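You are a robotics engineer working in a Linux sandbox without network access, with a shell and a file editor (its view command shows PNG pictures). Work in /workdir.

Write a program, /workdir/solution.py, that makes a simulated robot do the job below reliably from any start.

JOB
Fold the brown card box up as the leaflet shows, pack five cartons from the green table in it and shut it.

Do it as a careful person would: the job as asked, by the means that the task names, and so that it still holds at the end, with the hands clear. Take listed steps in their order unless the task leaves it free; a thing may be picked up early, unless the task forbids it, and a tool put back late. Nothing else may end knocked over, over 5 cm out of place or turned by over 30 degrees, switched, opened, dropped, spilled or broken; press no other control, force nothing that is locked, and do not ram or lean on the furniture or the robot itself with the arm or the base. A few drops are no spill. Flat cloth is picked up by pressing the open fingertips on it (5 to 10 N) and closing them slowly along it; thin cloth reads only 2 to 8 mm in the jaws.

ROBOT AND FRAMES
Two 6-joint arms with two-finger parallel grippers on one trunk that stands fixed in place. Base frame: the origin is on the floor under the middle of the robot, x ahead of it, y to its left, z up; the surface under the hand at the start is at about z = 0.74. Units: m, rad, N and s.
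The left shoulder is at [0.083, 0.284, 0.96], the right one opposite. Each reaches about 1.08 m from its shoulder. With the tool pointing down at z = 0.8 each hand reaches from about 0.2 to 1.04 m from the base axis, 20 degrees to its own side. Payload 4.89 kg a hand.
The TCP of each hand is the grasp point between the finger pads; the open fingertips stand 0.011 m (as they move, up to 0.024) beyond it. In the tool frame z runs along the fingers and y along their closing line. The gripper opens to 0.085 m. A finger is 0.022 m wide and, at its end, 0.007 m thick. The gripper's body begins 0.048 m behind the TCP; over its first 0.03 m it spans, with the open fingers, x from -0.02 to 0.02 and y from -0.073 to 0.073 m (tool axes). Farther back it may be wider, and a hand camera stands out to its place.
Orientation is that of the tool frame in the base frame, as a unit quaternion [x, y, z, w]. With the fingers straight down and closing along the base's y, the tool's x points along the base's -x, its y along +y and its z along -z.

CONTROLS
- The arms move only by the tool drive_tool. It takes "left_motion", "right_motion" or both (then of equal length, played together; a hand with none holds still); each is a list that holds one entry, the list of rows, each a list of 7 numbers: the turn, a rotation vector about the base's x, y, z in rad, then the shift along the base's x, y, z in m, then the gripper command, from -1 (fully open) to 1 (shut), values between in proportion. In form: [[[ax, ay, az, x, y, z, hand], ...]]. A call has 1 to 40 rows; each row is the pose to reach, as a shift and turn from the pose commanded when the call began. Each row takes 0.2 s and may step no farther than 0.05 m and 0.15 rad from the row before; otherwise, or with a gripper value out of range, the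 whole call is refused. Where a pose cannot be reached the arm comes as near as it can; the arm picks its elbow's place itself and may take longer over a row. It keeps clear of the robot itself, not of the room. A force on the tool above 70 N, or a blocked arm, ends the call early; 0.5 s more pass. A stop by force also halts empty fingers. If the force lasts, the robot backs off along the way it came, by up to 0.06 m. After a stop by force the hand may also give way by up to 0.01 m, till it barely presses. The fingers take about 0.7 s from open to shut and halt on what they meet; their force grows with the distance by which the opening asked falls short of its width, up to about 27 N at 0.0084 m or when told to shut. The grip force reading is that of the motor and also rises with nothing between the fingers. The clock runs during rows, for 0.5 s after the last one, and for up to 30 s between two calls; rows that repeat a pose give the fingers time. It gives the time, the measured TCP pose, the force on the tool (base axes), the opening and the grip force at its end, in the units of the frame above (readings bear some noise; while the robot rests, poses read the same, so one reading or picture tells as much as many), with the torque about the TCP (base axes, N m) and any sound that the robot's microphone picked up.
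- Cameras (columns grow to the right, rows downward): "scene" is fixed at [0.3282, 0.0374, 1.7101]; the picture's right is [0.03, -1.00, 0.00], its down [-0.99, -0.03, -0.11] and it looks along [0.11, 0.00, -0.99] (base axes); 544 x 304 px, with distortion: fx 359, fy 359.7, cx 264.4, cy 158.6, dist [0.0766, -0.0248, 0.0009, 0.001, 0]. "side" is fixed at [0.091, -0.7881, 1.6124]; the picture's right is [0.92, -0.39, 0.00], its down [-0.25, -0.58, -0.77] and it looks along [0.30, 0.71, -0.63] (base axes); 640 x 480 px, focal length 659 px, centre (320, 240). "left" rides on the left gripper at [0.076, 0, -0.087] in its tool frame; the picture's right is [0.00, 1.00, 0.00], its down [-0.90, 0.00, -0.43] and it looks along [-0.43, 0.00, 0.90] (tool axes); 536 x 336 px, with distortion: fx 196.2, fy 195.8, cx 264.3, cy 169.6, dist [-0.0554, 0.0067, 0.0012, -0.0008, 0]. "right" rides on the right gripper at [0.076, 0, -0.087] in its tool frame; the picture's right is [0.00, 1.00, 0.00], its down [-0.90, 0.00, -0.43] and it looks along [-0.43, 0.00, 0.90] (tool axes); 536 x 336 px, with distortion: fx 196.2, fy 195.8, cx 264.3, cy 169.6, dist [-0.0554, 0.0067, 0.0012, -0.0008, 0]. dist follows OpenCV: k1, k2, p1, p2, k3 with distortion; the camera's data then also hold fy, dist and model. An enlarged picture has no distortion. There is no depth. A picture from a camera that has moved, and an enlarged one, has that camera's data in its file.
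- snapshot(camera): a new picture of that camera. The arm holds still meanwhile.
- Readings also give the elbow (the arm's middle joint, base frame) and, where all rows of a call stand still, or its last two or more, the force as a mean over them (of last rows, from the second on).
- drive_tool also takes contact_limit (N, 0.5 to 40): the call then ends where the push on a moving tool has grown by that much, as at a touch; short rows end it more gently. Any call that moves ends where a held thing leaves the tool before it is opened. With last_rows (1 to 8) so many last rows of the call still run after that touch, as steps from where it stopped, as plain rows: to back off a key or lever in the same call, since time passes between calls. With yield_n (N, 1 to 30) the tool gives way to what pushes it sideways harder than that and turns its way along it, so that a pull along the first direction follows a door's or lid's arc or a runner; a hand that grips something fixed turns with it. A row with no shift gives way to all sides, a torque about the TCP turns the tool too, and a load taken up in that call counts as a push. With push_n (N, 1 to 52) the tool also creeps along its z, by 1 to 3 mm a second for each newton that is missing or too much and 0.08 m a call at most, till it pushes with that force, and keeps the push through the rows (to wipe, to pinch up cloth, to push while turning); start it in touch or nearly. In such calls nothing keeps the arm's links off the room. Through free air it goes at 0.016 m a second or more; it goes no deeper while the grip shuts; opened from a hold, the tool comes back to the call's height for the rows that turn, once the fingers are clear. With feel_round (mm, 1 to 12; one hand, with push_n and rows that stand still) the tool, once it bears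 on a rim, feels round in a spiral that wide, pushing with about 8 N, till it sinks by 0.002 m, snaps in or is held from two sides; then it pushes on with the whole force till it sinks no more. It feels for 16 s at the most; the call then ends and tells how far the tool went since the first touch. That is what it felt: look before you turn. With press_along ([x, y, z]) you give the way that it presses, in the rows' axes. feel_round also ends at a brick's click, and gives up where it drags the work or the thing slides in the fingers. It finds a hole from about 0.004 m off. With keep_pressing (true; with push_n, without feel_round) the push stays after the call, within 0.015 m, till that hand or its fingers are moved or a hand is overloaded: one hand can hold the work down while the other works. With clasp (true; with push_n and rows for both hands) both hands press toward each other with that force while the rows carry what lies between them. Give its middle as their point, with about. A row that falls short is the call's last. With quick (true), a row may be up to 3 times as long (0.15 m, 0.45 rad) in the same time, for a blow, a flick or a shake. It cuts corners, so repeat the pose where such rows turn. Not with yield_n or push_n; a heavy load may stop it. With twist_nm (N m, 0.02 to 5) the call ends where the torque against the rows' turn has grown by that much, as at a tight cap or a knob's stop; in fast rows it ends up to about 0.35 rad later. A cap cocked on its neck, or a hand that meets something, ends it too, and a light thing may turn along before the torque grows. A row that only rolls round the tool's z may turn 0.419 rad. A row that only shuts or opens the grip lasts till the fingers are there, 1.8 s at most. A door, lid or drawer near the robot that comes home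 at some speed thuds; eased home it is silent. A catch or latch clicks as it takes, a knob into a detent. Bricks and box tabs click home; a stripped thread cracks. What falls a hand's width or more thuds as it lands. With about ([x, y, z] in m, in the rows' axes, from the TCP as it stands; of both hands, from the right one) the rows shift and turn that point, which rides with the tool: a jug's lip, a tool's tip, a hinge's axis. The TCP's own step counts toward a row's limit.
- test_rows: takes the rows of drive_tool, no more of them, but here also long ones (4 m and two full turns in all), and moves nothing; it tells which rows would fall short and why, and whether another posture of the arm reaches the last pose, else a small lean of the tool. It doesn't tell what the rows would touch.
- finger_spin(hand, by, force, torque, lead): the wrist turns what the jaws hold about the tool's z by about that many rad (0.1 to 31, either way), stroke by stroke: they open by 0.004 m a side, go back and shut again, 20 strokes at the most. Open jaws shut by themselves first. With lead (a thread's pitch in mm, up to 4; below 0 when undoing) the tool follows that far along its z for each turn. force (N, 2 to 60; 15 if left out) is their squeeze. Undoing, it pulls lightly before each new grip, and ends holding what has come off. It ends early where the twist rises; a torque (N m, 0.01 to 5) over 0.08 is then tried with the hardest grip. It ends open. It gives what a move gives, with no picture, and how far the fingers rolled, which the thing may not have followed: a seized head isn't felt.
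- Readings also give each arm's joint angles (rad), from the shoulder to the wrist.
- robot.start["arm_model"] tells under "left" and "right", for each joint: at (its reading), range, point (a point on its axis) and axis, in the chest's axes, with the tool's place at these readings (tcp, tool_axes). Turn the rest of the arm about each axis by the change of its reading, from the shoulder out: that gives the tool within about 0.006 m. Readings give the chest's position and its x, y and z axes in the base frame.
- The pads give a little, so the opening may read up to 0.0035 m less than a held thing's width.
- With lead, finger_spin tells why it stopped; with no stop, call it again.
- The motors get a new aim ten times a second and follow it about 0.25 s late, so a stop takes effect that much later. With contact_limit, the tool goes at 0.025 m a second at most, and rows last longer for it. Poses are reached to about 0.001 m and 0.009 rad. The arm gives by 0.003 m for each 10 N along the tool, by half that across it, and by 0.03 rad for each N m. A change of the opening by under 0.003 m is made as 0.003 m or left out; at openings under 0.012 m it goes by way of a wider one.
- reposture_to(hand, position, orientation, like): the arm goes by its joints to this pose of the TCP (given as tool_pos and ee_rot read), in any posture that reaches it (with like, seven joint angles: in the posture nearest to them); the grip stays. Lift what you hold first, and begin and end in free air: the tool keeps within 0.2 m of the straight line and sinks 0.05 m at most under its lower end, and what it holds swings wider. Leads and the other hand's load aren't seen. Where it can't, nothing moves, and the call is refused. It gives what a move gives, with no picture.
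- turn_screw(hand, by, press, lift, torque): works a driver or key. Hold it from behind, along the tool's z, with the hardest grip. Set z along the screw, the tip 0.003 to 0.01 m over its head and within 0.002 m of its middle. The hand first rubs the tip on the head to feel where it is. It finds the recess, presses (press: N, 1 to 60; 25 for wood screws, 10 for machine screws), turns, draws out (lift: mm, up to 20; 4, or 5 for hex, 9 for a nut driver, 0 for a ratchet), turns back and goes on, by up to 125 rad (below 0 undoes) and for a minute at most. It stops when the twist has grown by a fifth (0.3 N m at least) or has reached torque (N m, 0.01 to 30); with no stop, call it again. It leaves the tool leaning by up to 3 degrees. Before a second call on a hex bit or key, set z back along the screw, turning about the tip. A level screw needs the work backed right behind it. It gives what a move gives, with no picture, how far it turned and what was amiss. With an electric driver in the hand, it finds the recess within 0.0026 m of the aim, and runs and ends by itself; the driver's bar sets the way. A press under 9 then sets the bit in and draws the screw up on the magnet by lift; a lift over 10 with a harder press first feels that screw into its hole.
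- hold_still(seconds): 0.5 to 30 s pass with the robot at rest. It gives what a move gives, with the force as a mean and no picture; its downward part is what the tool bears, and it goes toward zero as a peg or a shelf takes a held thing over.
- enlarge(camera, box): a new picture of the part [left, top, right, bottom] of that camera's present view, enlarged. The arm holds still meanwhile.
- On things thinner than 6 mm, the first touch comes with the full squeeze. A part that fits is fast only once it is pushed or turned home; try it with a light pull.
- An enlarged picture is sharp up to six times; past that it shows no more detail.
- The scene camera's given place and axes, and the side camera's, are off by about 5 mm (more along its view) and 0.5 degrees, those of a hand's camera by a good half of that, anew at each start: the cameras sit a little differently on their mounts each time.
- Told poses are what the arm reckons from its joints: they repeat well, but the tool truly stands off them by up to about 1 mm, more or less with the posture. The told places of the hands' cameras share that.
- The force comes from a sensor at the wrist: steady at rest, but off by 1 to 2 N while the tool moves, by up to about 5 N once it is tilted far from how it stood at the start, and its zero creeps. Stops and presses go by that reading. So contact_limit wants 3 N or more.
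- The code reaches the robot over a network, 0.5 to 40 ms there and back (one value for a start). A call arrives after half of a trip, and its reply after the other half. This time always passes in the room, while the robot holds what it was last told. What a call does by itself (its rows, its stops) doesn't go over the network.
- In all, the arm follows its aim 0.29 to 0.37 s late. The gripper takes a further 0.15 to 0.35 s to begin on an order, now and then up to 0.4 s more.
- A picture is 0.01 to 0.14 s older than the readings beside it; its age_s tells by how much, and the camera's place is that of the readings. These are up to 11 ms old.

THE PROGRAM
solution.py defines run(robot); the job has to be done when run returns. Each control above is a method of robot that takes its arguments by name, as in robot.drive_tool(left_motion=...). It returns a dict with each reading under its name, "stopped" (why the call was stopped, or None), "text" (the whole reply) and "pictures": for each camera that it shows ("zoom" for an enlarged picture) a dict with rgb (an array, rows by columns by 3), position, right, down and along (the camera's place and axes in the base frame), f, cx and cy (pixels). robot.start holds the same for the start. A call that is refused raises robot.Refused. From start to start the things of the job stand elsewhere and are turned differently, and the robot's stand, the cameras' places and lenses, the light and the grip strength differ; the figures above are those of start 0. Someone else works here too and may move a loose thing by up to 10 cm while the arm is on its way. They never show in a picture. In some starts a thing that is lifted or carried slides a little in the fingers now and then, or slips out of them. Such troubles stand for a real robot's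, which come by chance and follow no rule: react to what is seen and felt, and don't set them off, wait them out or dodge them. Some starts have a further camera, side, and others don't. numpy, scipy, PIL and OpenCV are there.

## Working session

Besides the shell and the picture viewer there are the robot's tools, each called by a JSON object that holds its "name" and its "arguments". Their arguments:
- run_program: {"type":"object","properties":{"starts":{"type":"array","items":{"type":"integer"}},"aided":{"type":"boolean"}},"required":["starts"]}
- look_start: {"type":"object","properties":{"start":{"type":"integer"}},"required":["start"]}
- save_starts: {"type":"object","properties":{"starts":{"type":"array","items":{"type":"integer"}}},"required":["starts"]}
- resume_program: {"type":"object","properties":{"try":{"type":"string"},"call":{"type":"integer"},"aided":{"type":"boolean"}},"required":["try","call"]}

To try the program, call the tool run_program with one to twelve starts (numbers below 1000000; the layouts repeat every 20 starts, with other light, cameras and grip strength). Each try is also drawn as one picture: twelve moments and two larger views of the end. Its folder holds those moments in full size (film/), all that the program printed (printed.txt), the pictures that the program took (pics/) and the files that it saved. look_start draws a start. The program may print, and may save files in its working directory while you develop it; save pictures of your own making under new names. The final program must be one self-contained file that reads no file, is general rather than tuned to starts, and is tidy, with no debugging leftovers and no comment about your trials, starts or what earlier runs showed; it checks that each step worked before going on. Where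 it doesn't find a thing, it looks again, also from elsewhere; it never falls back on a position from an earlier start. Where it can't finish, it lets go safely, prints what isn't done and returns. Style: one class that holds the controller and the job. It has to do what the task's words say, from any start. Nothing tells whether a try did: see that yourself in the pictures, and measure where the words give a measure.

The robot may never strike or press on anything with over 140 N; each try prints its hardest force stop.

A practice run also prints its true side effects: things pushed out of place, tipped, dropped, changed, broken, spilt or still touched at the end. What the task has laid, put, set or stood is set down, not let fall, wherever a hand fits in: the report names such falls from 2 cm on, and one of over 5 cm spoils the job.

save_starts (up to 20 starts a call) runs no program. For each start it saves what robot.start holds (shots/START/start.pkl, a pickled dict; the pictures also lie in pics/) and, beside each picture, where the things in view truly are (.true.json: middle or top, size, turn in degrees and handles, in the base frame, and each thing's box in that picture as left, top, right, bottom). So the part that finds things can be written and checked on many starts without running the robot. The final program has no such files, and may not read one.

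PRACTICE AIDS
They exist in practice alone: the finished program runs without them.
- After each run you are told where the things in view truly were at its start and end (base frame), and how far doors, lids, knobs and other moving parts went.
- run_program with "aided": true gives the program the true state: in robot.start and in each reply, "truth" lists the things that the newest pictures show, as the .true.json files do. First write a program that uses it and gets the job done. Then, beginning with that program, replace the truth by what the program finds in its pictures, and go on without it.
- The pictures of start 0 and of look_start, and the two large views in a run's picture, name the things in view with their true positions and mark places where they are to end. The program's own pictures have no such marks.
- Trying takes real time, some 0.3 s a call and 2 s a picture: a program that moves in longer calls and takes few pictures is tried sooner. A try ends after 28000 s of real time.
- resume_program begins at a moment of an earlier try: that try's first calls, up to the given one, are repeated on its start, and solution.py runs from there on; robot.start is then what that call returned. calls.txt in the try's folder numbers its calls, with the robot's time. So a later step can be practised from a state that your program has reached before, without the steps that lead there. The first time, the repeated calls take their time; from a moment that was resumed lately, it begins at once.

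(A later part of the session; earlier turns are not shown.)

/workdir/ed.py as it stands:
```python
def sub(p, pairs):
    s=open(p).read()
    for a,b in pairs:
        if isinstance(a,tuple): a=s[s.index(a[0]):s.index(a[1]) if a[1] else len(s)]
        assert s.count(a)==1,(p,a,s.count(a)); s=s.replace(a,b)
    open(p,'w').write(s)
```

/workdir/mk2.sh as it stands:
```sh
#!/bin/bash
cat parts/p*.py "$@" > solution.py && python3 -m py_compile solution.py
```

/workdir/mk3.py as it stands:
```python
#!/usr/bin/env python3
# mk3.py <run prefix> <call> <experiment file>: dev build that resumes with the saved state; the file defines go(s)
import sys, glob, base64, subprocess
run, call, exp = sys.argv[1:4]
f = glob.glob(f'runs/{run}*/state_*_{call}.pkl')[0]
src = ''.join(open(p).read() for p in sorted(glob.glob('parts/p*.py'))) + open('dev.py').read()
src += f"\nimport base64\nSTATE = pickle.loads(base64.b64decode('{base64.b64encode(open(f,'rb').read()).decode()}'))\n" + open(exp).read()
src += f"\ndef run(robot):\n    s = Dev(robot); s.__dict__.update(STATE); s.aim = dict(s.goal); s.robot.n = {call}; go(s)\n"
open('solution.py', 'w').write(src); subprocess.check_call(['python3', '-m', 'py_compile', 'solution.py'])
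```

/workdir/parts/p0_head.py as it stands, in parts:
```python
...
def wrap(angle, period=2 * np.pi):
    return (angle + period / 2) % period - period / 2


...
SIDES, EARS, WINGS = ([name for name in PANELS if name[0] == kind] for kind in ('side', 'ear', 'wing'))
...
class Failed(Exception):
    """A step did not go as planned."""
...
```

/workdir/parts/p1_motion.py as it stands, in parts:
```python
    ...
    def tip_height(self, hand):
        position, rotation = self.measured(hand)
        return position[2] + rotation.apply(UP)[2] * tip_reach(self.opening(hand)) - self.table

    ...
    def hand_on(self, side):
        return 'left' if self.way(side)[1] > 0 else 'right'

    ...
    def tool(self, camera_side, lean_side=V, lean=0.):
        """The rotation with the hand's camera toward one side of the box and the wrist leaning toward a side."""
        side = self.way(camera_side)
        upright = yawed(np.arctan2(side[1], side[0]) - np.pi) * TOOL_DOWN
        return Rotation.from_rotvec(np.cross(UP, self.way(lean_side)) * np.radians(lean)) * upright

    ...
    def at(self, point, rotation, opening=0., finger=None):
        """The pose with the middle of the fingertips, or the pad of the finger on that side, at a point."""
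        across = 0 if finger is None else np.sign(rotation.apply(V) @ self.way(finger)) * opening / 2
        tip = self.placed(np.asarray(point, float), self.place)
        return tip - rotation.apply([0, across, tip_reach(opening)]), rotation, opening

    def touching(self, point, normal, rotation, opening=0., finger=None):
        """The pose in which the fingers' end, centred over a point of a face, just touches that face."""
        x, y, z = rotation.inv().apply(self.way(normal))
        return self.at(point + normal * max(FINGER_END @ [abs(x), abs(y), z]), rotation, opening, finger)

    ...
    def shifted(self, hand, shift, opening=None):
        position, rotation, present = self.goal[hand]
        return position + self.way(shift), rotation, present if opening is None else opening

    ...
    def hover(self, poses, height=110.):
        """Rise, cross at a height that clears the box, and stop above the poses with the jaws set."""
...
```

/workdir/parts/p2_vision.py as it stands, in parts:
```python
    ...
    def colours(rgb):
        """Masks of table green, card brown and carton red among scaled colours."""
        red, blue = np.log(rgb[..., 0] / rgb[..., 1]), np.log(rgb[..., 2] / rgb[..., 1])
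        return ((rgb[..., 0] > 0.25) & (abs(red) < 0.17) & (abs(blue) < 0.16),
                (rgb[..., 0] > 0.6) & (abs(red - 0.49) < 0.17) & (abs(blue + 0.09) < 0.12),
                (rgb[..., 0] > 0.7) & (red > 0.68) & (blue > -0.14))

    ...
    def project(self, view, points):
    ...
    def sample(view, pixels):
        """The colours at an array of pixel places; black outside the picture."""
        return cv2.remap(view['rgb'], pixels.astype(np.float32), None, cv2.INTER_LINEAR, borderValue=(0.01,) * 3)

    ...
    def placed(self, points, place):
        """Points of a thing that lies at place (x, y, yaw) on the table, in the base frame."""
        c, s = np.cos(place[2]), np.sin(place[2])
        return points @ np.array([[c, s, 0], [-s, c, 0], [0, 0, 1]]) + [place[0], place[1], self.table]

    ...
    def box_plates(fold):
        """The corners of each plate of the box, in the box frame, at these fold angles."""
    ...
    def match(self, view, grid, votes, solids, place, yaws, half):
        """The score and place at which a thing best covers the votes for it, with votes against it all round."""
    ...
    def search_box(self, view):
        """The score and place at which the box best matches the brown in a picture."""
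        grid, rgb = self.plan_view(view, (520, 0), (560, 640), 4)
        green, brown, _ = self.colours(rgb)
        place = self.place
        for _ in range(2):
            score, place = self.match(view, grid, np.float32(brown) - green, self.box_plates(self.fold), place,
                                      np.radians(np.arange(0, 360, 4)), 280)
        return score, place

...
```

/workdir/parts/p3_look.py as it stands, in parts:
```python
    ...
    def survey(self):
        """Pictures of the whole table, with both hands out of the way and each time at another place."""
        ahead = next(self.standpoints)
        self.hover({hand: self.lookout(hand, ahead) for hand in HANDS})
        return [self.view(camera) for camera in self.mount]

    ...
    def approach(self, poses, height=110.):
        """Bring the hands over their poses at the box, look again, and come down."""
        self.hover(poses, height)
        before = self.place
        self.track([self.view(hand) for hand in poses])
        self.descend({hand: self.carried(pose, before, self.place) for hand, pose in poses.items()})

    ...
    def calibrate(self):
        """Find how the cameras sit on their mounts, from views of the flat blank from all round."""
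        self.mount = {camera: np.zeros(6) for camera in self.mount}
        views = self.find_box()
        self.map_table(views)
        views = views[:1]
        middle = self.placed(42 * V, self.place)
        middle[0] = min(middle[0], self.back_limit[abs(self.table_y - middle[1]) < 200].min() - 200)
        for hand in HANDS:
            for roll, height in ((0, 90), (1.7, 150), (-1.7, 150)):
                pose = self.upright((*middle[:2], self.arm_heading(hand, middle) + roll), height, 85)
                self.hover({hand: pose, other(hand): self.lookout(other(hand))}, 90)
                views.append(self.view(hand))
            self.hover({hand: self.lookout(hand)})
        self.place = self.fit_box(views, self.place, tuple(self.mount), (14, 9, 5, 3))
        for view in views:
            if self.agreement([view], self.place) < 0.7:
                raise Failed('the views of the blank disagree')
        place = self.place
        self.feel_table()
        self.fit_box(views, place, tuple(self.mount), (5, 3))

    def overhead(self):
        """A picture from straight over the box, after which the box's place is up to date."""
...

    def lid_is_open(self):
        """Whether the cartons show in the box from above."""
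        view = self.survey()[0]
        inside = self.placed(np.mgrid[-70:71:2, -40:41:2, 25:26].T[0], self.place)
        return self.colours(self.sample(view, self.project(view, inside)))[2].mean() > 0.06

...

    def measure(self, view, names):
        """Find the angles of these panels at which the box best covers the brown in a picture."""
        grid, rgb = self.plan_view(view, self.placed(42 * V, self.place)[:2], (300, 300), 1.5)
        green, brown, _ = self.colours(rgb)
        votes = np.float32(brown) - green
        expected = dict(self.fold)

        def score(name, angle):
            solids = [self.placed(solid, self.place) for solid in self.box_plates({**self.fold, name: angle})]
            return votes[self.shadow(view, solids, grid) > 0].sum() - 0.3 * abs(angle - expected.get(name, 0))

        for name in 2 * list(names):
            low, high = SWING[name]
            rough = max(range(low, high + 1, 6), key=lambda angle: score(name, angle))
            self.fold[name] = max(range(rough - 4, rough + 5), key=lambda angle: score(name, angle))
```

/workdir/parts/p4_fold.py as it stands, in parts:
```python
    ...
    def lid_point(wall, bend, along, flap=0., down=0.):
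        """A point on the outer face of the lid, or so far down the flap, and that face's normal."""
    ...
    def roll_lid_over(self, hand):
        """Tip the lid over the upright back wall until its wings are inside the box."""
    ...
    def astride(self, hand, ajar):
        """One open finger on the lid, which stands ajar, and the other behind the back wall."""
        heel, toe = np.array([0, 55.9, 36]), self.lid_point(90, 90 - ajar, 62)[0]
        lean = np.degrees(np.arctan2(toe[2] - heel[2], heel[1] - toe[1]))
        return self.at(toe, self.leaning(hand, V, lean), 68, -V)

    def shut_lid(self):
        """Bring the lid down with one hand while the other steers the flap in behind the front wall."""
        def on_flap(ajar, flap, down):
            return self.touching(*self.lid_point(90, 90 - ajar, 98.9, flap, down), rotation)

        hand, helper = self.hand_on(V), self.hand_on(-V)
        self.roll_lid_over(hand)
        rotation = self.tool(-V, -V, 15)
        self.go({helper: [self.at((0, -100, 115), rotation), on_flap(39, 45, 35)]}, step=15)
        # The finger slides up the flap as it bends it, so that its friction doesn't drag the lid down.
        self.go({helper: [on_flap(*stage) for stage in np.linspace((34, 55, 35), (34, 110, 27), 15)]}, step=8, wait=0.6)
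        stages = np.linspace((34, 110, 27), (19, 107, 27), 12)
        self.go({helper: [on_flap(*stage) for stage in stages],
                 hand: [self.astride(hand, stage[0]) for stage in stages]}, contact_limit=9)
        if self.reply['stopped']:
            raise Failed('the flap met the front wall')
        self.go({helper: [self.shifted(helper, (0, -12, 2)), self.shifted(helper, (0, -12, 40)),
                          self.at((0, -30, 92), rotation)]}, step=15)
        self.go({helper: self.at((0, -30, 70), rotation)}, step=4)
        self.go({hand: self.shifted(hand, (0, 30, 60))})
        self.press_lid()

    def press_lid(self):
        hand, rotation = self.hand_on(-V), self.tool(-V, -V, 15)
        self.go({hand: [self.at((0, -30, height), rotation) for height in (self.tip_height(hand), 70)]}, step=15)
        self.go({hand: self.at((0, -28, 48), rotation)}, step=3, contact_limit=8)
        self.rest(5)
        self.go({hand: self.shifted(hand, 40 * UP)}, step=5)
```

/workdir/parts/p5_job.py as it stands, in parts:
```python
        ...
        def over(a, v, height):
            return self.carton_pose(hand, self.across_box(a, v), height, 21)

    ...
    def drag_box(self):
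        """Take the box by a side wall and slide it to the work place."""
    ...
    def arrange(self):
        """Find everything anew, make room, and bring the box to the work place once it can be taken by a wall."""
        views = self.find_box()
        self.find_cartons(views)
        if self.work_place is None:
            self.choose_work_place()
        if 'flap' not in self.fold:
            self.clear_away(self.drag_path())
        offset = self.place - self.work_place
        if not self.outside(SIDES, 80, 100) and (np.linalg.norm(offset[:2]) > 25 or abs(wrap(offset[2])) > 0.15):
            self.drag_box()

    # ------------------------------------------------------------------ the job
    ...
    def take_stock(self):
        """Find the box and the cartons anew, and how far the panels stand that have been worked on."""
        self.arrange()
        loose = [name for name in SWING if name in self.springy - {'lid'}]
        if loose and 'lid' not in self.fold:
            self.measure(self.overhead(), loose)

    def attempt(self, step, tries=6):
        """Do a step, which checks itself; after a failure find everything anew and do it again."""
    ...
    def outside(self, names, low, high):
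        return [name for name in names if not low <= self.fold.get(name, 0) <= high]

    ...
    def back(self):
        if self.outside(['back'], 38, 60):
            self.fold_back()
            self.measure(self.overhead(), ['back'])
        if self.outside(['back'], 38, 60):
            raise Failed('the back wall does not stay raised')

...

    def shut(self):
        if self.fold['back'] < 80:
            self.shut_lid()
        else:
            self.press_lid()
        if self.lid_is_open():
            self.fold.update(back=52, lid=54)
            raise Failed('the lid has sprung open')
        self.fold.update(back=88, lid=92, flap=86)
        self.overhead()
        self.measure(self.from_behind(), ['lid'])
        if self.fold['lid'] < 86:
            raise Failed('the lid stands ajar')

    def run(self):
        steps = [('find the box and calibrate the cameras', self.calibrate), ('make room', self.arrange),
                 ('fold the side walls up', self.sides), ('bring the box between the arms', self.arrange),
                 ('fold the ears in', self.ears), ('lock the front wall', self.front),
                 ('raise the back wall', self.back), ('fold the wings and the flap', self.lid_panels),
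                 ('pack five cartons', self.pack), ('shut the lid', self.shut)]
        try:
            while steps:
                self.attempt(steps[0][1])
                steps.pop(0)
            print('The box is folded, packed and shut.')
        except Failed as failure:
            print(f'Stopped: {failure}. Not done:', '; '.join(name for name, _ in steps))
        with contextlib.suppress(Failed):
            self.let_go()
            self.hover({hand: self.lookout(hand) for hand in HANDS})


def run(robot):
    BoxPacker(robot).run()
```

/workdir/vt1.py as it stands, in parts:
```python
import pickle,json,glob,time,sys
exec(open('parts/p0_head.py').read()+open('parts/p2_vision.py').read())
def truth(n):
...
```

```bash
cd /workdir && cat > /tmp/e.py <<'EOF'
import ed
ed.sub('parts/p4_fold.py', [
(("    def shut_lid(self):", "    def press_lid(self):"), '''    def against_flap(self, ajar, flap, down):
        """The shut fingers on the outer face of the flap, so far down from the lid."""
        return self.touching(*self.lid_point(90, 90 - ajar, 98.9, flap, down), self.tool(-V, -V, 15))

    def steer_flap(self, hand, helper):
        """Bend the flap in; the finger slides up as it does so, lest its friction drag the lid down."""
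        self.go({helper: [self.at((0, -100, 115), self.tool(-V, -V, 15)), self.against_flap(39, 45, 35)]}, step=15)
        self.go({helper: [self.against_flap(*stage) for stage in np.linspace((34, 55, 35), (34, 110, 27), 15)]},
                step=8, wait=0.6)
        self.lower_lid(hand, helper, np.linspace((34, 110, 27), (19, 107, 27), 12))

    def unhook_flap(self, hand, helper):
        """Push a flap that stands on the front wall's top off it."""
        self.approach({hand: self.astride(hand, 26), helper: self.against_flap(22, 55, 27)})
        self.go({hand: self.astride(hand, 23)}, step=3)
        self.go({helper: [self.against_flap(21, flap, 27) for flap in range(60, 111, 5)]}, step=4, wait=0.6)

    def lower_lid(self, hand, helper, stages):
        self.go({helper: [self.against_flap(*stage) for stage in stages],
                 hand: [self.astride(hand, stage[0]) for stage in stages]}, contact_limit=10)
        if self.reply['stopped']:
            raise Failed('the flap met the front wall')

    def tuck_flap(self, hand, helper):
        """Lower the lid till the flap is well behind the front wall; then the helper takes the lid over."""
        rotation = self.tool(-V, -V, 15)
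        self.lower_lid(hand, helper, np.linspace((19, 107, 27), (12, 98, 15), 8))
        self.go({helper: [self.shifted(helper, (0, -12, 2)), self.shifted(helper, (0, -12, 36)),
                          self.at((0, -30, 86), rotation)]}, step=15)
        self.go({helper: self.at((0, -30, 66), rotation)}, step=4, contact_limit=8)
        self.go({hand: self.shifted(hand, (0, 30, 60))})

'''),
("""    def press_lid(self):
        hand, rotation = self.hand_on(-V), self.tool(-V, -V, 15)
        self.go({hand: [self.at((0, -30, height), rotation) for height in (self.tip_height(hand), 70)]}, step=15)
        self.go({hand: self.at((0, -28, 48), rotation)}, step=3, contact_limit=8)
""", """    def press_lid(self, hand):
        self.go({hand: self.at((0, -28, 48), self.tool(-V, -V, 15))}, step=3, contact_limit=8)
"""),
])
ed.sub('parts/p3_look.py', [
(("    def lid_is_open(self):", "    def measure(self, view, names):"), '''    def inspect_lid(self):
        """Find whether the lid has sprung open, with the cartons in sight, or else how high its front edge stands."""
        hand, view = self.hand_on(V), self.survey()[0]
        inside = self.placed(np.mgrid[-70:71:2, -40:41:2, 25:26].T[0], self.place)
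        if self.colours(self.sample(view, self.project(view, inside)))[2].mean() > 0.06:
            self.fold.update(back=52, lid=54)
            return
        self.fold.update(back=88, lid=92, flap=86)
        self.hover({hand: self.at((0, 85, 120), self.tool(V, V, 30), 85)}, 120)
        view = self.view(hand)
        self.measure(view, ['lid'])
        self.overhead()
        self.measure(view, ['lid'])

'''),
])
ed.sub('parts/p2_vision.py', [
('''        """The score and place at which the box best matches the brown in a picture."""
''', '''        """The score and place at which the box best matches the brown in a picture; shut, it has no front or back."""
'''),
("""        place = self.place
        for _ in range(2):
            score, place = self.match(view, grid, np.float32(brown) - green, self.box_plates(self.fold), place,
                                      np.radians(np.arange(0, 360, 4)), 280)
""", """        place, span = self.place, 80 if 'lid' in self.fold else 180
        yaws = place[2] + np.radians(np.arange(-span, span, 4))
        for _ in range(2):
            score, place = self.match(view, grid, np.float32(brown) - green, self.box_plates(self.fold), place, yaws, 280)
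"""),
])
ed.sub('parts/p5_job.py', [
(("    def shut(self):", "    def run(self):"), '''    def shut(self):
        hand, helper = self.hand_on(V), self.hand_on(-V)
        if self.fold['back'] < 80:
            self.roll_lid_over(hand)
            self.steer_flap(hand, helper)
            self.tuck_flap(hand, helper)
        elif self.fold['lid'] < 79:
            self.unhook_flap(hand, helper)
            self.tuck_flap(hand, helper)
        else:
            self.approach({helper: self.at((0, -30, 78), self.tool(-V, -V, 15))})
        self.press_lid(helper)
        self.inspect_lid()
        if self.fold['lid'] < 86:
            raise Failed('the lid does not stay shut')

'''),
("""        self.arrange()
        loose =""", """        if 'lid' in self.fold:
            with contextlib.suppress(Failed):
                self.inspect_lid()
        self.arrange()
        loose ="""),
("""        if not self.outside(SIDES, 80, 100) and (np.linalg.norm(offset[:2]) > 25 or abs(wrap(offset[2])) > 0.15):
            self.drag_box()
""", """        astray = np.linalg.norm(offset[:2]) > 25 or abs(wrap(offset[2])) > 0.15
        if astray and not self.outside(SIDES, 80, 100) and 'lid' not in self.fold:
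            self.drag_box()
"""),
])
EOF
PYTHONPATH=. python3 /tmp/e.py && cat > x6.py <<'EOF'
def go(s):
    # first: the old, shallow tuck so that the flap hooks on the wall; then the real retry
    real = s.tuck_flap
    def shallow(hand, helper):
        s.tuck_flap = real; rotation = s.tool(-V, -V, 15)
        s.go({helper: [s.shifted(helper, (0, -12, 2)), s.shifted(helper, (0, -12, 40)), s.at((0, -30, 92), rotation)]}, step=15)
        s.go({helper: s.at((0, -30, 70), rotation)}, step=4)
        s.go({hand: s.shifted(hand, (0, 30, 60))})
        s.film = ('lower_lid', 'unhook_flap', 'tuck_flap', 'press_lid')
    s.tuck_flap = shallow
    try: s.attempt(s.shut, 3)
    except Failed: pass
EOF
./mk3.py 050_start22 364 x6.py
```

```text
(no output)
```

{"name": "resume_program", "arguments": {"try": "050_start22", "call": 364, "aided": true}}

```text
start 22: the program ran to its end; ended at 1013 s after 32 calls; force stops 0; side effects: none; picture: runs/052_start22/film.png
truly, at the start (base frame, m): brown card box middle [0.58, 0.091, 0.741], turned 101.0 degrees; carton middle [0.584, 0.361, 0.751], turned -22.0 degrees; brown card box inside top [0.579, 0.091, 0.743], turned 101.0 degrees; carton middle [0.645, 0.285, 0.751], turned -10.0 degrees; carton middle [0.461, 0.254, 0.751], turned 3.0 degrees; carton middle [0.53, -0.158, 0.751], turned 41.0 degrees; carton middle [0.516, -0.242, 0.751], turned 20.0 degrees; brown card box right side middle [0.558, 0.208, 0.741], turned to 0.0 degrees (shut 90.0, open 0.0); brown card box right front ear middle [0.636, 0.223, 0.741], turned to -0.0 degrees (shut 90.0, open 0.0); brown card box left back ear middle [0.527, -0.04, 0.741], turned to 0.0 degrees (shut 90.0, open 0.0); brown card box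 left side middle [0.603, -0.026, 0.741], turned to 0.0 degrees (shut 90.0, open 0.0); brown card box left lid wing middle [0.452, -0.043, 0.741], turned to 0.0 degrees (shut 90.0, open 0.0); brown card box right back ear middle [0.483, 0.194, 0.741], turned to 0.0 degrees (shut 90.0, open 0.0); brown card box left front ear middle [0.681, -0.01, 0.741], turned to -0.0 degrees (shut 90.0, open 0.0); brown card box right lid wing middle [0.411, 0.169, 0.741], turned to 0.0 degrees (shut 90.0, open 0.0); brown card box back wall middle [0.504, 0.077, 0.741], turned to -0.0 degrees (shut 90.0, open 0.0)
truly, at the end (base frame, m): brown card box middle [0.494, 0.04, 0.741], turned -180.0 degrees; brown card box inside top [0.494, 0.038, 0.743], turned -180.0 degrees; brown card box lid middle [0.494, 0.033, 0.785], turned to 94.0 degrees (shut 90.0, open 0.0); brown card box back wall middle [0.494, -0.016, 0.764], turned to 87.3 degrees (shut 90.0, open 0.0); brown card box left side middle [0.59, 0.04, 0.764], turned to 90.5 degrees (shut 90.0, open 0.0); brown card box wall top middle [0.494, 0.092, 0.787], turned to 86.7 degrees (shut 90.0, open 0.0); brown card box lid flap middle [0.494, 0.083, 0.766], turned to 85.6 degrees (shut 90.0, open 0.0); brown card box inner wall middle [0.494, 0.088, 0.765], turned to 92.4 degrees (shut 90.0, open 0.0); brown card box right back ear middle [0.423, -0.012, 0.764], turned to 89.4 degrees (shut 90.0, open 0.0); brown card box front wall middle [0.494, 0.095, 0.764], turned to 89.3 degrees (shut 90.0, open 0.0); brown card box right lid wing middle [0.404, 0.035, 0.769], turned to 95.5 degrees (shut 90.0, open 0.0); brown card box right side middle [0.398, 0.04, 0.764], turned to 90.2 degrees (shut 90.0, open 0.0); box leaflet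 middle [0.858, 0.107, 0.873], turned -83.0 degrees
truly, parts that move: brown card box right side turns from 90 (shut) to 0 (open) degrees: 0 at the start, 0 to 90.2 on the way, 90.2 at the end; brown card box right front ear turns from 90 (shut) to 0 (open) degrees: -0 at the start, -0 to 89.6 on the way, 89.6 at the end; brown card box left back ear turns from 90 (shut) to 0 (open) degrees: 0 at the start, 0 to 90.1 on the way, 89.4 at the end; brown card box left side turns from 90 (shut) to 0 (open) degrees: 0 at the start, 0 to 90.5 on the way, 90.5 at the end; brown card box left lid wing turns from 90 (shut) to 0 (open) degrees: 0 at the start, 0 to 95.8 on the way, 94.6 at the end; brown card box right back ear turns from 90 (shut) to 0 (open) degrees: 0 at the start, 0 to 90.1 on the way, 89.4 at the end; brown card box left front ear turns from 90 (shut) to 0 (open) degrees: -0 at the start, -0 to -0 on the way, -0 at the end; brown card box right lid wing turns from 90 (shut) to 0 (open) degrees: 0 at the start, 0 to 96.8 on the way, 95.5 at the end
```

```bash
cd /workdir && cut -c1-175 runs/052_start22/log.txt | sed 's/ l[fb]e=[0-9]*//g; s/ r[fb]e=[0-9]*//g' | tail -n +12 | head -50
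```

```text
#378 t=981 lower_lid:1004 |l [0 -51 53] F[2 -2 1] w0.0 |r [-1 27 52] F[1 3 1] w68.3
#379 t=983 shallow:1442 |l [0 -29 92] F[0 0 -0] w0.0 |r F[2 1 2]
#380 t=985 shallow:1443 |l [0 -30 71] F[-0 -1 3] w0.0
#381 t=986 shallow:1444 |r [-0 56 112] F[2 1 1] w68.0
#382 t=988 press_lid:1019 |l [0 -27 48] F[-0 0 1] w0.0
      peek err [-0.1 -1.8] 0.06 tilt 0 bw=87 fw=89 iw=92 llw=95 lid=94 flap=86 rlw=96 wt=87
#386 t=996 press_lid:1021 |l [0 -27 88] F[1 1 -0] w0.0
      peek err [-0.1 -1.8] 0.06 tilt 0 bw=87 fw=89 iw=92 lid=94 flap=86 wt=87
   true cartons [21 5 14 -88 0] [-39 7 14 88 0] [-14 3 14 -89 0] [-63 4 14 89 0] [62 6 14 -90 0] box [494.0 40.0 -3.1]
   measure {'lid': 92.0} err [-0.3 -1.9] 0.06 tilt 0 bw=87 fw=89 iw=92 ls=90 lid=94 flap=86 rlw=96 rs=90 wt=87
   fit v7 ['l'] share 0.70 moved 2.3 err [-0.4 0.4] 0.00 tilt 0 bw=87 fw=89 iw=92 ls=90 lid=94 flap=86 rlw=96 rs=90 wt=87 (0.1s)
   measure {'lid': 92.0} err [-0.4 0.4] 0.00 tilt 0 bw=87 fw=89 iw=92 ls=90 lid=94 flap=86 rlw=96 rs=90 wt=87
```

```bash
cd /workdir && cat > x6.py <<'EOF'
def go(s):
    real, low = s.tuck_flap, s.lower_lid
    def lower(hand, helper, stages):
        s.lower_lid = low; low(hand, helper, np.linspace((34, 110, 27), (20.3, 107, 27), 12))
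    def shallow(hand, helper):
        s.tuck_flap = real; rotation = s.tool(-V, -V, 15)
        s.go({helper: [s.shifted(helper, (0, -12, 2)), s.shifted(helper, (0, -12, 40)), s.at((0, -30, 92), rotation)]}, step=15)
        s.go({helper: s.at((0, -30, 70), rotation)}, step=4)
        s.go({hand: s.shifted(hand, (0, 30, 60))})
        s.film = ('lower_lid', 'unhook_flap', 'tuck_flap', 'press_lid')
    s.tuck_flap = shallow; s.lower_lid = lower
    try: s.attempt(s.shut, 3)
    except Failed: pass
EOF
./mk3.py 050_start22 364 x6.py; grep -h "lid=9[0-9]" runs/04[0-2]*/log.txt runs/050*/log.txt | grep -o "fit v[0-9]* ..[lr].. share [0-9.]*" | awk '{printf "%s ", $5}'
```

```text
0.83 0.83 0.81 0.95 0.74 0.80 0.44 0.81 
```

{"name": "resume_program", "arguments": {"try": "050_start22", "call": 364, "aided": true}}

```text
start 22: the program ran to its end; ended at 1085 s after 78 calls; force stops 0; side effects: none; picture: runs/053_start22/film.png
truly, at the start (base frame, m): brown card box middle [0.58, 0.091, 0.741], turned 101.0 degrees; carton middle [0.584, 0.361, 0.751], turned -22.0 degrees; brown card box inside top [0.579, 0.091, 0.743], turned 101.0 degrees; carton middle [0.645, 0.285, 0.751], turned -10.0 degrees; carton middle [0.461, 0.254, 0.751], turned 3.0 degrees; carton middle [0.53, -0.158, 0.751], turned 41.0 degrees; carton middle [0.516, -0.242, 0.751], turned 20.0 degrees; brown card box right side middle [0.558, 0.208, 0.741], turned to 0.0 degrees (shut 90.0, open 0.0); brown card box right front ear middle [0.636, 0.223, 0.741], turned to -0.0 degrees (shut 90.0, open 0.0); brown card box left back ear middle [0.527, -0.04, 0.741], turned to 0.0 degrees (shut 90.0, open 0.0); brown card box left side middle [0.603, -0.026, 0.741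], turned to 0.0 degrees (shut 90.0, open 0.0); brown card box left lid wing middle [0.452, -0.043, 0.741], turned to 0.0 degrees (shut 90.0, open 0.0); brown card box right back ear middle [0.483, 0.194, 0.741], turned to 0.0 degrees (shut 90.0, open 0.0); brown card box left front ear middle [0.681, -0.01, 0.741], turned to -0.0 degrees (shut 90.0, open 0.0); brown card box right lid wing middle [0.411, 0.169, 0.741], turned to 0.0 degrees (shut 90.0, open 0.0); brown card box back wall middle [0.504, 0.077, 0.741], turned to -0.0 degrees (shut 90.0, open 0.0)
truly, at the end (base frame, m): brown card box middle [0.494, 0.041, 0.741], turned -180.0 degrees; brown card box inside top [0.494, 0.039, 0.743], turned -180.0 degrees; brown card box lid middle [0.494, 0.034, 0.785], turned to 94.4 degrees (shut 90.0, open 0.0); brown card box back wall middle [0.494, -0.015, 0.764], turned to 87.3 degrees (shut 90.0, open 0.0); brown card box left side middle [0.591, 0.041, 0.764], turned to 90.5 degrees (shut 90.0, open 0.0); brown card box wall top middle [0.494, 0.092, 0.786], turned to 94.7 degrees (shut 90.0, open 0.0); brown card box lid flap middle [0.494, 0.084, 0.765], turned to 85.2 degrees (shut 90.0, open 0.0); brown card box inner wall middle [0.494, 0.089, 0.764], turned to 84.4 degrees (shut 90.0, open 0.0); brown card box right back ear middle [0.423, -0.011, 0.764], turned to 89.4 degrees (shut 90.0, open 0.0); brown card box front wall middle [0.494, 0.096, 0.764], turned to 89.4 degrees (shut 90.0, open 0.0); brown card box right lid wing middle [0.404, 0.036, 0.769], turned to 95.4 degrees (shut 90.0, open 0.0); brown card box right side middle [0.398, 0.041, 0.764], turned to 90.2 degrees (shut 90.0, open 0.0); box leaflet middle [0.858, 0.107, 0.873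], turned -83.0 degrees
truly, parts that move: brown card box right side turns from 90 (shut) to 0 (open) degrees: 0 at the start, 0 to 90.2 on the way, 90.2 at the end; brown card box right front ear turns from 90 (shut) to 0 (open) degrees: -0 at the start, -0 to 89.6 on the way, 89.6 at the end; brown card box left back ear turns from 90 (shut) to 0 (open) degrees: 0 at the start, 0 to 90.1 on the way, 89.3 at the end; brown card box left side turns from 90 (shut) to 0 (open) degrees: 0 at the start, 0 to 90.5 on the way, 90.5 at the end; brown card box left lid wing turns from 90 (shut) to 0 (open) degrees: 0 at the start, 0 to 95.8 on the way, 95.3 at the end; brown card box right back ear turns from 90 (shut) to 0 (open) degrees: 0 at the start, 0 to 90.1 on the way, 89.4 at the end; brown card box left front ear turns from 90 (shut) to 0 (open) degrees: -0 at the start, -0 to -0 on the way, -0 at the end; brown card box right lid wing turns from 90 (shut) to 0 (open) degrees: 0 at the start, 0 to 96.8 on the way, 95.4 at the end
```

```bash
cd /workdir && cut -c1-175 runs/053_start22/log.txt | sed 's/ [lr][fb]e=[0-9]*//g; s/ [lr]s=[0-9]*//g; s/ tilt 0//' | tail -n +12 | head -50
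```

```text
#378 t=981 lower_lid:1004 |l [-0 -50 55] F[1 -2 1] w0.0 |r [-0 27 53] F[1 3 2] w68.3
#379 t=983 shallow:1443 |l [0 -29 92] F[1 -0 -1] w0.0 |r F[2 1 2]
#380 t=985 shallow:1444 |l [0 -29 82] e[0.1 0.6 12.1] F[8 -2 30] w0.0 |r F[3 4 -1]
#381 t=986 shallow:1445 |l F[8 -2 29] |r [0 57 113] F[2 1 1] w68.0
#382 t=987 press_lid:1019 |l [-0 -30 83] e[-0.1 -1.6 34.9] F[1 1 3] w0.0 STOP stopped in row 3 (left hand): the force on the tool changed by as much as was asked; the commande
      peek err [-0.1 1.9] 0.06 bw=85 fw=89 iw=84 llw=95 lid=75 flap=90 rlw=96 wt=95
#386 t=995 press_lid:1021 |l [0 -30 121] e[0.3 -0.3 -1.6] F[0 0 -1] w0.0
      peek err [-0.1 1.9] 0.06 bw=85 fw=89 iw=84 llw=95 lid=75 flap=90 wt=95
   true cartons [21 5 14 -88 0] [-39 7 14 88 0] [-14 3 14 -89 0] [-63 4 14 89 0] [63 7 14 -90 0] box [494.0 44.0 -3.1]
   measure {'lid': 72.0} err [0.1 1.9] 0.06 bw=85 fw=89 iw=84 lid=75 flap=90 rlw=96 wt=95
   fit v7 ['l'] share 0.77 moved 1.7 err [-0.1 0.3] 0.07 bw=85 fw=89 iw=84 lid=75 flap=90 rlw=96 wt=95 (0.1s)
   measure {'lid': 73.0} err [-0.1 0.3] 0.07 bw=85 fw=89 iw=84 lid=75 flap=90 rlw=96 wt=95
!! FAILED the lid does not stay shut
   true cartons  box [494.0 44.2 -3.1]
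   measure {'lid': 73.0} err [-0.1 0.3] 0.07 bw=85 fw=89 iw=84 llw=95 lid=75 flap=90 rlw=96 wt=95
   fit v12 ['l'] share 0.90 moved 0.2 err [0.1 0.5] 0.06 bw=85 fw=89 iw=84 lid=75 flap=90 rlw=96 wt=95 (0.1s)
   measure {'lid': 73.0} err [0.1 0.5] 0.06 bw=85 fw=89 iw=84 lid=75 flap=90 rlw=96 wt=95
   true cartons  box [494.0 44.2 -3.1]
   fit v15 ['s'] share 0.97 moved 1.0 err [1.0 0.1] -0.46 fw=89 iw=84 flap=90 wt=95 (0.1s)
   cartons edge 308.0 work [500.          40.           3.14159265]
   fit v17 ['r', 'l'] share 0.97 moved 1.3 err [-0.1 -0.1] -0.05 bw=85 fw=89 iw=84 lid=75 flap=90 rlw=96 wt=95 (0.1s)
#416 t=1047 descend:283<approach |l [-0 -62 71] F[1 -2 1] w0.0 |r [0 29 58] e[0.1 1.3 1.8] F[2 4 4] w70.3
#417 t=1048 unhook_flap:1000 |r [0 28 55] F[1 2 2] w68.0
      peek err [0.1 2.3] -0.30 bw=90 fw=89 iw=84 lid=65 flap=76 rlw=96 wt=95
#419 t=1051 unhook_flap:1001 |l [0 -49 56] F[1 -3 2] w0.0 |r F[2 4 0]
      peek err [0.1 1.3] -0.30 bw=85 fw=89 iw=84 lid=75 flap=106 rlw=96 wt=95
#421 t=1054 lower_lid:1004 |l [0 -54 52] F[1 -3 -1] w0.0 |r [1 26 50] e[1.0 0.8 1.7] F[1 3 4] w68.3
      peek err [-0.5 0.9] -0.05 bw=86 fw=89 iw=84 lid=80 flap=94 rlw=96 wt=95
#423 t=1056 tuck_flap:1013 |l [-0 -29 86] F[0 0 0] w0.0 |r F[1 1 4]
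      peek err [-0.5 0.9] -0.05 bw=86 fw=89 iw=84 lid=80 flap=93 rlw=96 wt=95
#425 t=1057 tuck_flap:1015 |l [-0 -30 66] F[0 -1 2] w0.0
      peek err [-0.5 -0.1] -0.05 bw=86 fw=89 iw=84 lid=84 flap=92 rlw=96 wt=95
#427 t=1058 tuck_flap:1016 |r [1 56 108] F[1 1 0] w68.0
      peek err [-0.5 -0.5] -0.21 bw=86 fw=89 iw=84 lid=84 flap=92 rlw=96 wt=95
#429 t=1060 press_lid:1019 |l [-0 -28 48] F[0 0 1] w0.0
      peek err [-0.1 -3.3] -0.05 bw=87 fw=89 iw=84 lid=94 flap=85 rlw=95 wt=95
#432 t=1068 press_lid:1021 |l [-0 -28 88] F[0 -0 0] w0.0
      peek err [-0.1 -3.3] -0.05 bw=87 fw=89 iw=84 lid=94 flap=85 rlw=95 wt=95
   true cartons  box [494.0 40.7 -3.1]
   measure {'lid': 92.0} err [-0.1 -3.3] -0.05 bw=87 fw=89 iw=84 lid=94 flap=85 rlw=95 wt=95
   fit v22 ['l'] share 0.87 moved 3.6 err [-0.5 0.3] -0.05 bw=87 fw=89 iw=84 lid=94 flap=85 rlw=95 wt=95 (0.1s)
   measure {'lid': 92.0} err [-0.5 0.3] -0.05 bw=87 fw=89 iw=84 lid=94 flap=85 rlw=95 wt=95
```

```bash
cd /workdir; grep -H -A3 "share 0.44" runs/04[0-2]*/log.txt runs/050*/log.txt | cut -c1-230 | head -8; ./mk2.sh dev.py
```

```text
runs/050_start25/log.txt:   fit v69 ['l'] share 0.44 moved 4.0 err [-0.3 -0.8] -0.29 tilt 0 bw=87 iw=92 lbe=89 lfe=90 llw=94 ls=90 lid=94 flap=86 wt=88 (0.1s)
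runs/050_start25/log.txt-!! FAILED the box has moved
runs/050_start25/log.txt-   true cartons [23 4 14 90 0] [-38 4 14 -88 0] [63 5 14 89 0] [-64 4 14 89 0] [-15 5 14 -88 0] box [495.0 37.0 -3.1]
runs/050_start25/log.txt-   fit v72 ['s'] share 0.98 moved 4.0 err [-0.2 -2.9] -0.59 tilt 0 fw=89 iw=92 lfe=90 flap=86 rfe=90 wt=88 (0.1s)
```

{"name": "run_program", "arguments": {"starts": [29,30,31,32], "aided": true}}

```text
start 29: the program ran to its end; ended at 1019 s after 390 calls; force stops 0; side effects: none; picture: runs/054_start29/film.png
truly, at the start (base frame, m): brown card box middle [0.399, 0.095, 0.741], turned -72.0 degrees; carton middle [0.448, -0.153, 0.751], turned -25.0 degrees; brown card box inside top [0.401, 0.096, 0.743], turned -72.0 degrees; carton middle [0.489, 0.429, 0.751], turned -15.0 degrees; carton middle [0.589, 0.282, 0.751], turned -34.0 degrees; carton middle [0.367, 0.356, 0.751], turned -9.0 degrees; carton middle [0.61, -0.066, 0.751], turned -28.0 degrees; brown card box left lid wing middle [0.51, 0.245, 0.741], turned to 0.0 degrees (shut 90.0, open 0.0); brown card box left back ear middle [0.435, 0.232, 0.741], turned to 0.0 degrees (shut 90.0, open 0.0); brown card box right back ear middle [0.509, 0.006, 0.741], turned to 0.0 degrees (shut 90.0, open 0.0); brown card box right lid wing middle [0.577, 0.04, 0.741], turned to 0.0 degrees (shut 90.0, open 0.0); brown card box right side middle [0.436, -0.018, 0.741], turned to 0.0 degrees (shut 90.0, open 0.0); brown card box left side middle [0.362, 0.209, 0.741], turned to 0.0 degrees (shut 90.0, open 0.0); box leaflet middle [0.805, 0.099, 0.873], turned -85.0 degrees; brown card box lid middle [0.541, 0.142, 0.741], turned to -0.0 degrees (shut 90.0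, open 0.0); brown card box lid flap middle [0.605, 0.163, 0.741], turned to -0.0 degrees (shut 90.0, open 0.0)
truly, at the end (base frame, m): brown card box middle [0.486, -0.043, 0.741], turned -2.0 degrees; carton middle [0.473, -0.037, 0.754], turned -93.0 degrees; brown card box inside top [0.486, -0.041, 0.743], turned -2.0 degrees; carton middle [0.425, -0.036, 0.754], turned 88.0 degrees; carton middle [0.45, -0.036, 0.754], turned 87.0 degrees; carton middle [0.511, -0.039, 0.754], turned -91.0 degrees; carton middle [0.55, -0.041, 0.754], turned -92.0 degrees; brown card box wall top middle [0.485, -0.094, 0.787], turned to 86.4 degrees (shut 90.0, open 0.0); brown card box left front ear middle [0.417, -0.092, 0.764], turned to 89.6 degrees (shut 90.0, open 0.0); brown card box front wall middle [0.484, -0.098, 0.764], turned to 89.3 degrees (shut 90.0, open 0.0); brown card box inner wall middle [0.485, -0.09, 0.765], turned to 92.7 degrees (shut 90.0, open 0.0); brown card box lid flap middle [0.485, -0.086, 0.766], turned to 85.6 degrees (shut 90.0, open 0.0); brown card box right front ear middle [0.552, -0.096, 0.764], turned to 89.6 degrees (shut 90.0, open 0.0)
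truly, parts that move: brown card box left lid wing turns from 90 (shut) to 0 (open) degrees: 0 at the start, 0 to 162.5 on the way, 95.4 at the end; brown card box left back ear turns from 90 (shut) to 0 (open) degrees: 0 at the start, -47.8 to 150.7 on the way, 89.4 at the end; brown card box right back ear turns from 90 (shut) to 0 (open) degrees: 0 at the start, -39 to 150.9 on the way, 89.4 at the end; brown card box right lid wing turns from 90 (shut) to 0 (open) degrees: 0 at the start, 0 to 161.4 on the way, 95 at the end; brown card box right side turns from 90 (shut) to 0 (open) degrees: 0 at the start, 0 to 149.1 on the way, 90.5 at the end; brown card box left side turns from 90 (shut) to 0 (open) degrees: 0 at the start, 0 to 151.4 on the way, 90.1 at the end; brown card box lid turns from 90 (shut) to 0 (open) degrees: -0 at the start, -0.1 to 94 on the way, 94 at the end; brown card box lid flap turns from 90 (shut) to 0 (open) degrees: -0 at the start, -10.9 to 114.9 on the way, 85.6 at the end
The box is folded, packed and shut.

start 30: the program ran to its end; ended at 1073 s after 411 calls; force stops 0; side effects: none; picture: runs/054_start30/film.png
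truly, at the start (base frame, m): brown card box middle [0.523, 0.098, 0.741], turned -122.0 degrees; carton middle [0.664, -0.145, 0.751], turned -7.0 degrees; brown card box inside top [0.525, 0.097, 0.743], turned -122.0 degrees; carton middle [0.611, 0.396, 0.751], turned -34.0 degrees; carton middle [0.433, 0.273, 0.751], turned 26.0 degrees; carton middle [0.712, 0.212, 0.751], turned -6.0 degrees; carton middle [0.668, -0.217, 0.751], turned -12.0 degrees; brown card box left front ear middle [0.518, 0.241, 0.741], turned to -0.0 degrees (shut 90.0, open 0.0); brown card box left side middle [0.586, 0.199, 0.741], turned to 0.0 degrees (shut 90.0, open 0.0); brown card box inner wall middle [0.414, 0.166, 0.741], turned to -0.0 degrees (shut 90.0, open 0.0); brown card box right lid wing middle [0.596, -0.074, 0.741], turned to 0.0 degrees (shut 90.0, open 0.0); brown card box wall top middle [0.436, 0.152, 0.741], turned to -0.0 degrees (shut 90.0, open 0.0); brown card box right back ear middle [0.526, -0.043, 0.741], turned to 0.0 degrees (shut 90.0, open 0.0); brown card box front wall middle [0.458, 0.139, 0.741], turned to -0.0 degrees (shut 90.0, open 0.0); brown card box right side middle [0.461, -0.003, 0.741], turned to 0.0 degrees (shut 90.0, open 0.0); brown card box left back ear middle [0.651, 0.159, 0.741], turned to 0.0 degrees (shut 90.0, open 0.0)
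truly, at the end (base frame, m): brown card box middle [0.495, 0.037, 0.741], turned -179.0 degrees; carton middle [0.433, 0.032, 0.754], turned -90.0 degrees; brown card box inside top [0.495, 0.035, 0.743], turned -179.0 degrees; carton middle [0.562, 0.034, 0.754], turned 89.0 degrees; carton middle [0.513, 0.034, 0.754], turned -88.0 degrees; carton middle [0.536, 0.032, 0.754], turned 92.0 degrees; carton middle [0.472, 0.031, 0.754], turned -89.0 degrees; brown card box wall top middle [0.494, 0.088, 0.787], turned to 87.4 degrees (shut 90.0, open 0.0); brown card box right front ear middle [0.427, 0.087, 0.764], turned to 89.6 degrees (shut 90.0, open 0.0); brown card box front wall middle [0.494, 0.091, 0.764], turned to 89.3 degrees (shut 90.0, open 0.0); brown card box inner wall middle [0.495, 0.084, 0.765], turned to 91.7 degrees (shut 90.0, open 0.0); brown card box lid flap middle [0.495, 0.08, 0.767], turned to 85.9 degrees (shut 90.0, open 0.0); brown card box left front ear middle [0.562, 0.089, 0.764], turned to 89.6 degrees (shut 90.0, open 0.0)
truly, parts that move: brown card box left front ear turns from 90 (shut) to 0 (open) degrees: -0 at the start, -42.2 to 133.2 on the way, 89.6 at the end; brown card box left side turns from 90 (shut) to 0 (open) degrees: 0 at the start, 0 to 150 on the way, 90.1 at the end; brown card box inner wall turns from 90 (shut) to 0 (open) degrees: -0 at the start, -0 to 108.2 on the way, 91.7 at the end; brown card box right lid wing turns from 90 (shut) to 0 (open) degrees: 0 at the start, 0 to 162.5 on the way, 95.5 at the end; brown card box wall top turns from 90 (shut) to 0 (open) degrees: -0 at the start, -0 to 98.7 on the way, 87.4 at the end; brown card box right back ear turns from 90 (shut) to 0 (open)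 degrees: 0 at the start, -37.2 to 149.9 on the way, 89.4 at the end; brown card box front wall turns from 90 (shut) to 0 (open) degrees: -0 at the start, -0.1 to 90.7 on the way, 89.3 at the end; brown card box right side turns from 90 (shut) to 0 (open) degrees: 0 at the start, 0 to 148.7 on the way, 90.3 at the end
The box is folded, packed and shut.

start 31: the program ran to its end; ended at 1016 s after 399 calls; force stops 0; side effects: none; picture: runs/054_start31/film.png
truly, at the start (base frame, m): brown card box middle [0.565, -0.09, 0.741], turned -83.0 degrees; carton middle [0.623, -0.279, 0.751], turned -10.0 degrees; brown card box inside top [0.567, -0.09, 0.743], turned -83.0 degrees; carton middle [0.46, 0.182, 0.751], turned -34.0 degrees; carton middle [0.706, 0.191, 0.751], turned -34.0 degrees; carton middle [0.602, 0.129, 0.751], turned 33.0 degrees; carton middle [0.615, -0.392, 0.751], turned 26.0 degrees; brown card box left back ear middle [0.626, 0.037, 0.741], turned to 0.0 degrees (shut 90.0, open 0.0); brown card box left side middle [0.55, 0.028, 0.741], turned to 0.0 degrees (shut 90.0, open 0.0); brown card box left lid wing middle [0.702, 0.036, 0.741], turned to 0.0 degrees (shut 90.0, open 0.0); brown card box left front ear middle [0.471, 0.018, 0.741], turned to -0.0 degrees (shut 90.0, open 0.0); brown card box back wall middle [0.642, -0.08, 0.741], turned to -0.0 degrees (shut 90.0, open 0.0); brown card box lid middle [0.713, -0.071, 0.741], turned to -0.0 degrees (shut 90.0, open 0.0); brown card box front wall middle [0.488, -0.1, 0.741], turned to -0.0 degrees (shut 90.0, open 0.0); brown card box wall top middle [0.463, -0.103, 0.741], turned to -0.0 degrees (shut 90.0, open 0.0); brown card box right back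 ear middle [0.656, -0.199, 0.741], turned to 0.0 degrees (shut 90.0, open 0.0)
truly, at the end (base frame, m): brown card box middle [0.532, -0.037, 0.741], turned -1.0 degrees; carton middle [0.556, -0.033, 0.754], turned 89.0 degrees; brown card box inside top [0.532, -0.036, 0.743], turned -1.0 degrees; carton middle [0.493, -0.033, 0.754], turned -91.0 degrees; carton middle [0.517, -0.036, 0.754], turned -90.0 degrees; carton middle [0.469, -0.038, 0.754], turned -90.0 degrees; carton middle [0.594, -0.034, 0.754], turned 89.0 degrees; brown card box left front ear middle [0.464, -0.088, 0.764], turned to 89.6 degrees (shut 90.0, open 0.0); brown card box wall top middle [0.531, -0.089, 0.787], turned to 86.5 degrees (shut 90.0, open 0.0); brown card box front wall middle [0.531, -0.092, 0.764], turned to 89.3 degrees (shut 90.0, open 0.0); brown card box inner wall middle [0.532, -0.085, 0.765], turned to 92.6 degrees (shut 90.0, open 0.0); brown card box lid flap middle [0.532, -0.081, 0.766], turned to 85.7 degrees (shut 90.0, open 0.0)
truly, parts that move: brown card box left back ear turns from 90 (shut) to 0 (open) degrees: 0 at the start, -40.2 to 151.7 on the way, 89.4 at the end; brown card box left side turns from 90 (shut) to 0 (open) degrees: 0 at the start, 0 to 149.4 on the way, 90.4 at the end; brown card box left lid wing turns from 90 (shut) to 0 (open) degrees: 0 at the start, 0 to 161.5 on the way, 94.9 at the end; brown card box left front ear turns from 90 (shut) to 0 (open) degrees: -0 at the start, -40.2 to 134 on the way, 89.6 at the end; brown card box back wall turns from 90 (shut) to 0 (open) degrees: -0 at the start, -0 to 90.6 on the way, 87.3 at the end; brown card box lid turns from 90 (shut) to 0 (open) degrees: -0 at the start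, -0.1 to 93.9 on the way, 93.9 at the end; brown card box front wall turns from 90 (shut) to 0 (open) degrees: -0 at the start, -0 to 90.9 on the way, 89.3 at the end; brown card box wall top turns from 90 (shut) to 0 (open) degrees: -0 at the start, -0 to 98.8 on the way, 86.5 at the end
The box is folded, packed and shut.

start 32: the program ran to its end; ended at 994 s after 393 calls; force stops 0; side effects: none; picture: runs/054_start32/film.png
truly, at the start (base frame, m): brown card box middle [0.423, -0.036, 0.741], turned -85.0 degrees; carton middle [0.632, 0.222, 0.751], turned -32.0 degrees; brown card box inside top [0.425, -0.035, 0.743], turned -85.0 degrees; carton middle [0.575, -0.212, 0.751], turned -28.0 degrees; carton middle [0.594, -0.29, 0.751], turned -5.0 degrees; carton middle [0.471, 0.338, 0.751], turned 3.0 degrees; carton middle [0.457, 0.196, 0.751], turned 0.0 degrees; box leaflet middle [0.811, 0.05, 0.873], turned -96.0 degrees; brown card box right back ear middle [0.511, -0.147, 0.741], turned to 0.0 degrees (shut 90.0, open 0.0); brown card box right lid wing middle [0.584, -0.129, 0.741], turned to 0.0 degrees (shut 90.0, open 0.0); brown card box right side middle [0.434, -0.154, 0.741], turned to 0.0 degrees (shut 90.0, open 0.0); brown card box back wall middle [0.5, -0.029, 0.741], turned to -0.0 degrees (shut 90.0, open 0.0); brown card box left lid wing middle [0.565, 0.086, 0.741], turned to 0.0 degrees (shut 90.0, open 0.0); brown card box lid middle [0.572, -0.022, 0.741], turned to -0.0 degrees (shut 90.0, open 0.0); brown card box lid flap middle [0.639, -0.016, 0.741], turned to -0.0 degrees (shut 90.0, open 0.0); brown card box right front ear middle [0.355, -0.161, 0.741], turned to -0.0 degrees (shut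 90.0, open 0.0)
truly, at the end (base frame, m): brown card box middle [0.497, -0.041, 0.741], turned 1.0 degrees; carton middle [0.484, -0.038, 0.754], turned -90.0 degrees; brown card box inside top [0.497, -0.039, 0.743], turned 1.0 degrees; carton middle [0.46, -0.035, 0.754], turned 90.0 degrees; carton middle [0.561, -0.036, 0.754], turned -89.0 degrees; carton middle [0.522, -0.037, 0.754], turned -88.0 degrees; brown card box wall top middle [0.498, -0.092, 0.787], turned to 86.9 degrees (shut 90.0, open 0.0); brown card box left front ear middle [0.43, -0.093, 0.764], turned to 89.6 degrees (shut 90.0, open 0.0); brown card box front wall middle [0.498, -0.096, 0.764], turned to 89.3 degrees (shut 90.0, open 0.0); brown card box inner wall middle [0.498, -0.088, 0.765], turned to 92.2 degrees (shut 90.0, open 0.0); brown card box lid flap middle [0.498, -0.084, 0.766], turned to 85.8 degrees (shut 90.0, open 0.0)
truly, parts that move: brown card box right back ear turns from 90 (shut) to 0 (open) degrees: 0 at the start, -38 to 149.3 on the way, 89.4 at the end; brown card box right lid wing turns from 90 (shut) to 0 (open) degrees: 0 at the start, 0 to 162.6 on the way, 95.6 at the end; brown card box right side turns from 90 (shut) to 0 (open) degrees: 0 at the start, 0 to 148.9 on the way, 90.5 at the end; brown card box back wall turns from 90 (shut) to 0 (open) degrees: -0 at the start, -0.1 to 90.6 on the way, 87.3 at the end; brown card box left lid wing turns from 90 (shut) to 0 (open) degrees: 0 at the start, 0 to 160.2 on the way, 94.2 at the end; brown card box lid turns from 90 (shut) to 0 (open) degrees: -0 at the start, -0 to 93.8 on the way, 93.8 at the end; brown card box lid flap turns from 90 (shut) to 0 (open) degrees: -0 at the start, -11.3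 to 115.1 on the way, 85.8 at the end; brown card box right front ear turns from 90 (shut) to 0 (open) degrees: -0 at the start, -38.1 to 133.8 on the way, 89.6 at the end
The box is folded, packed and shut.
```

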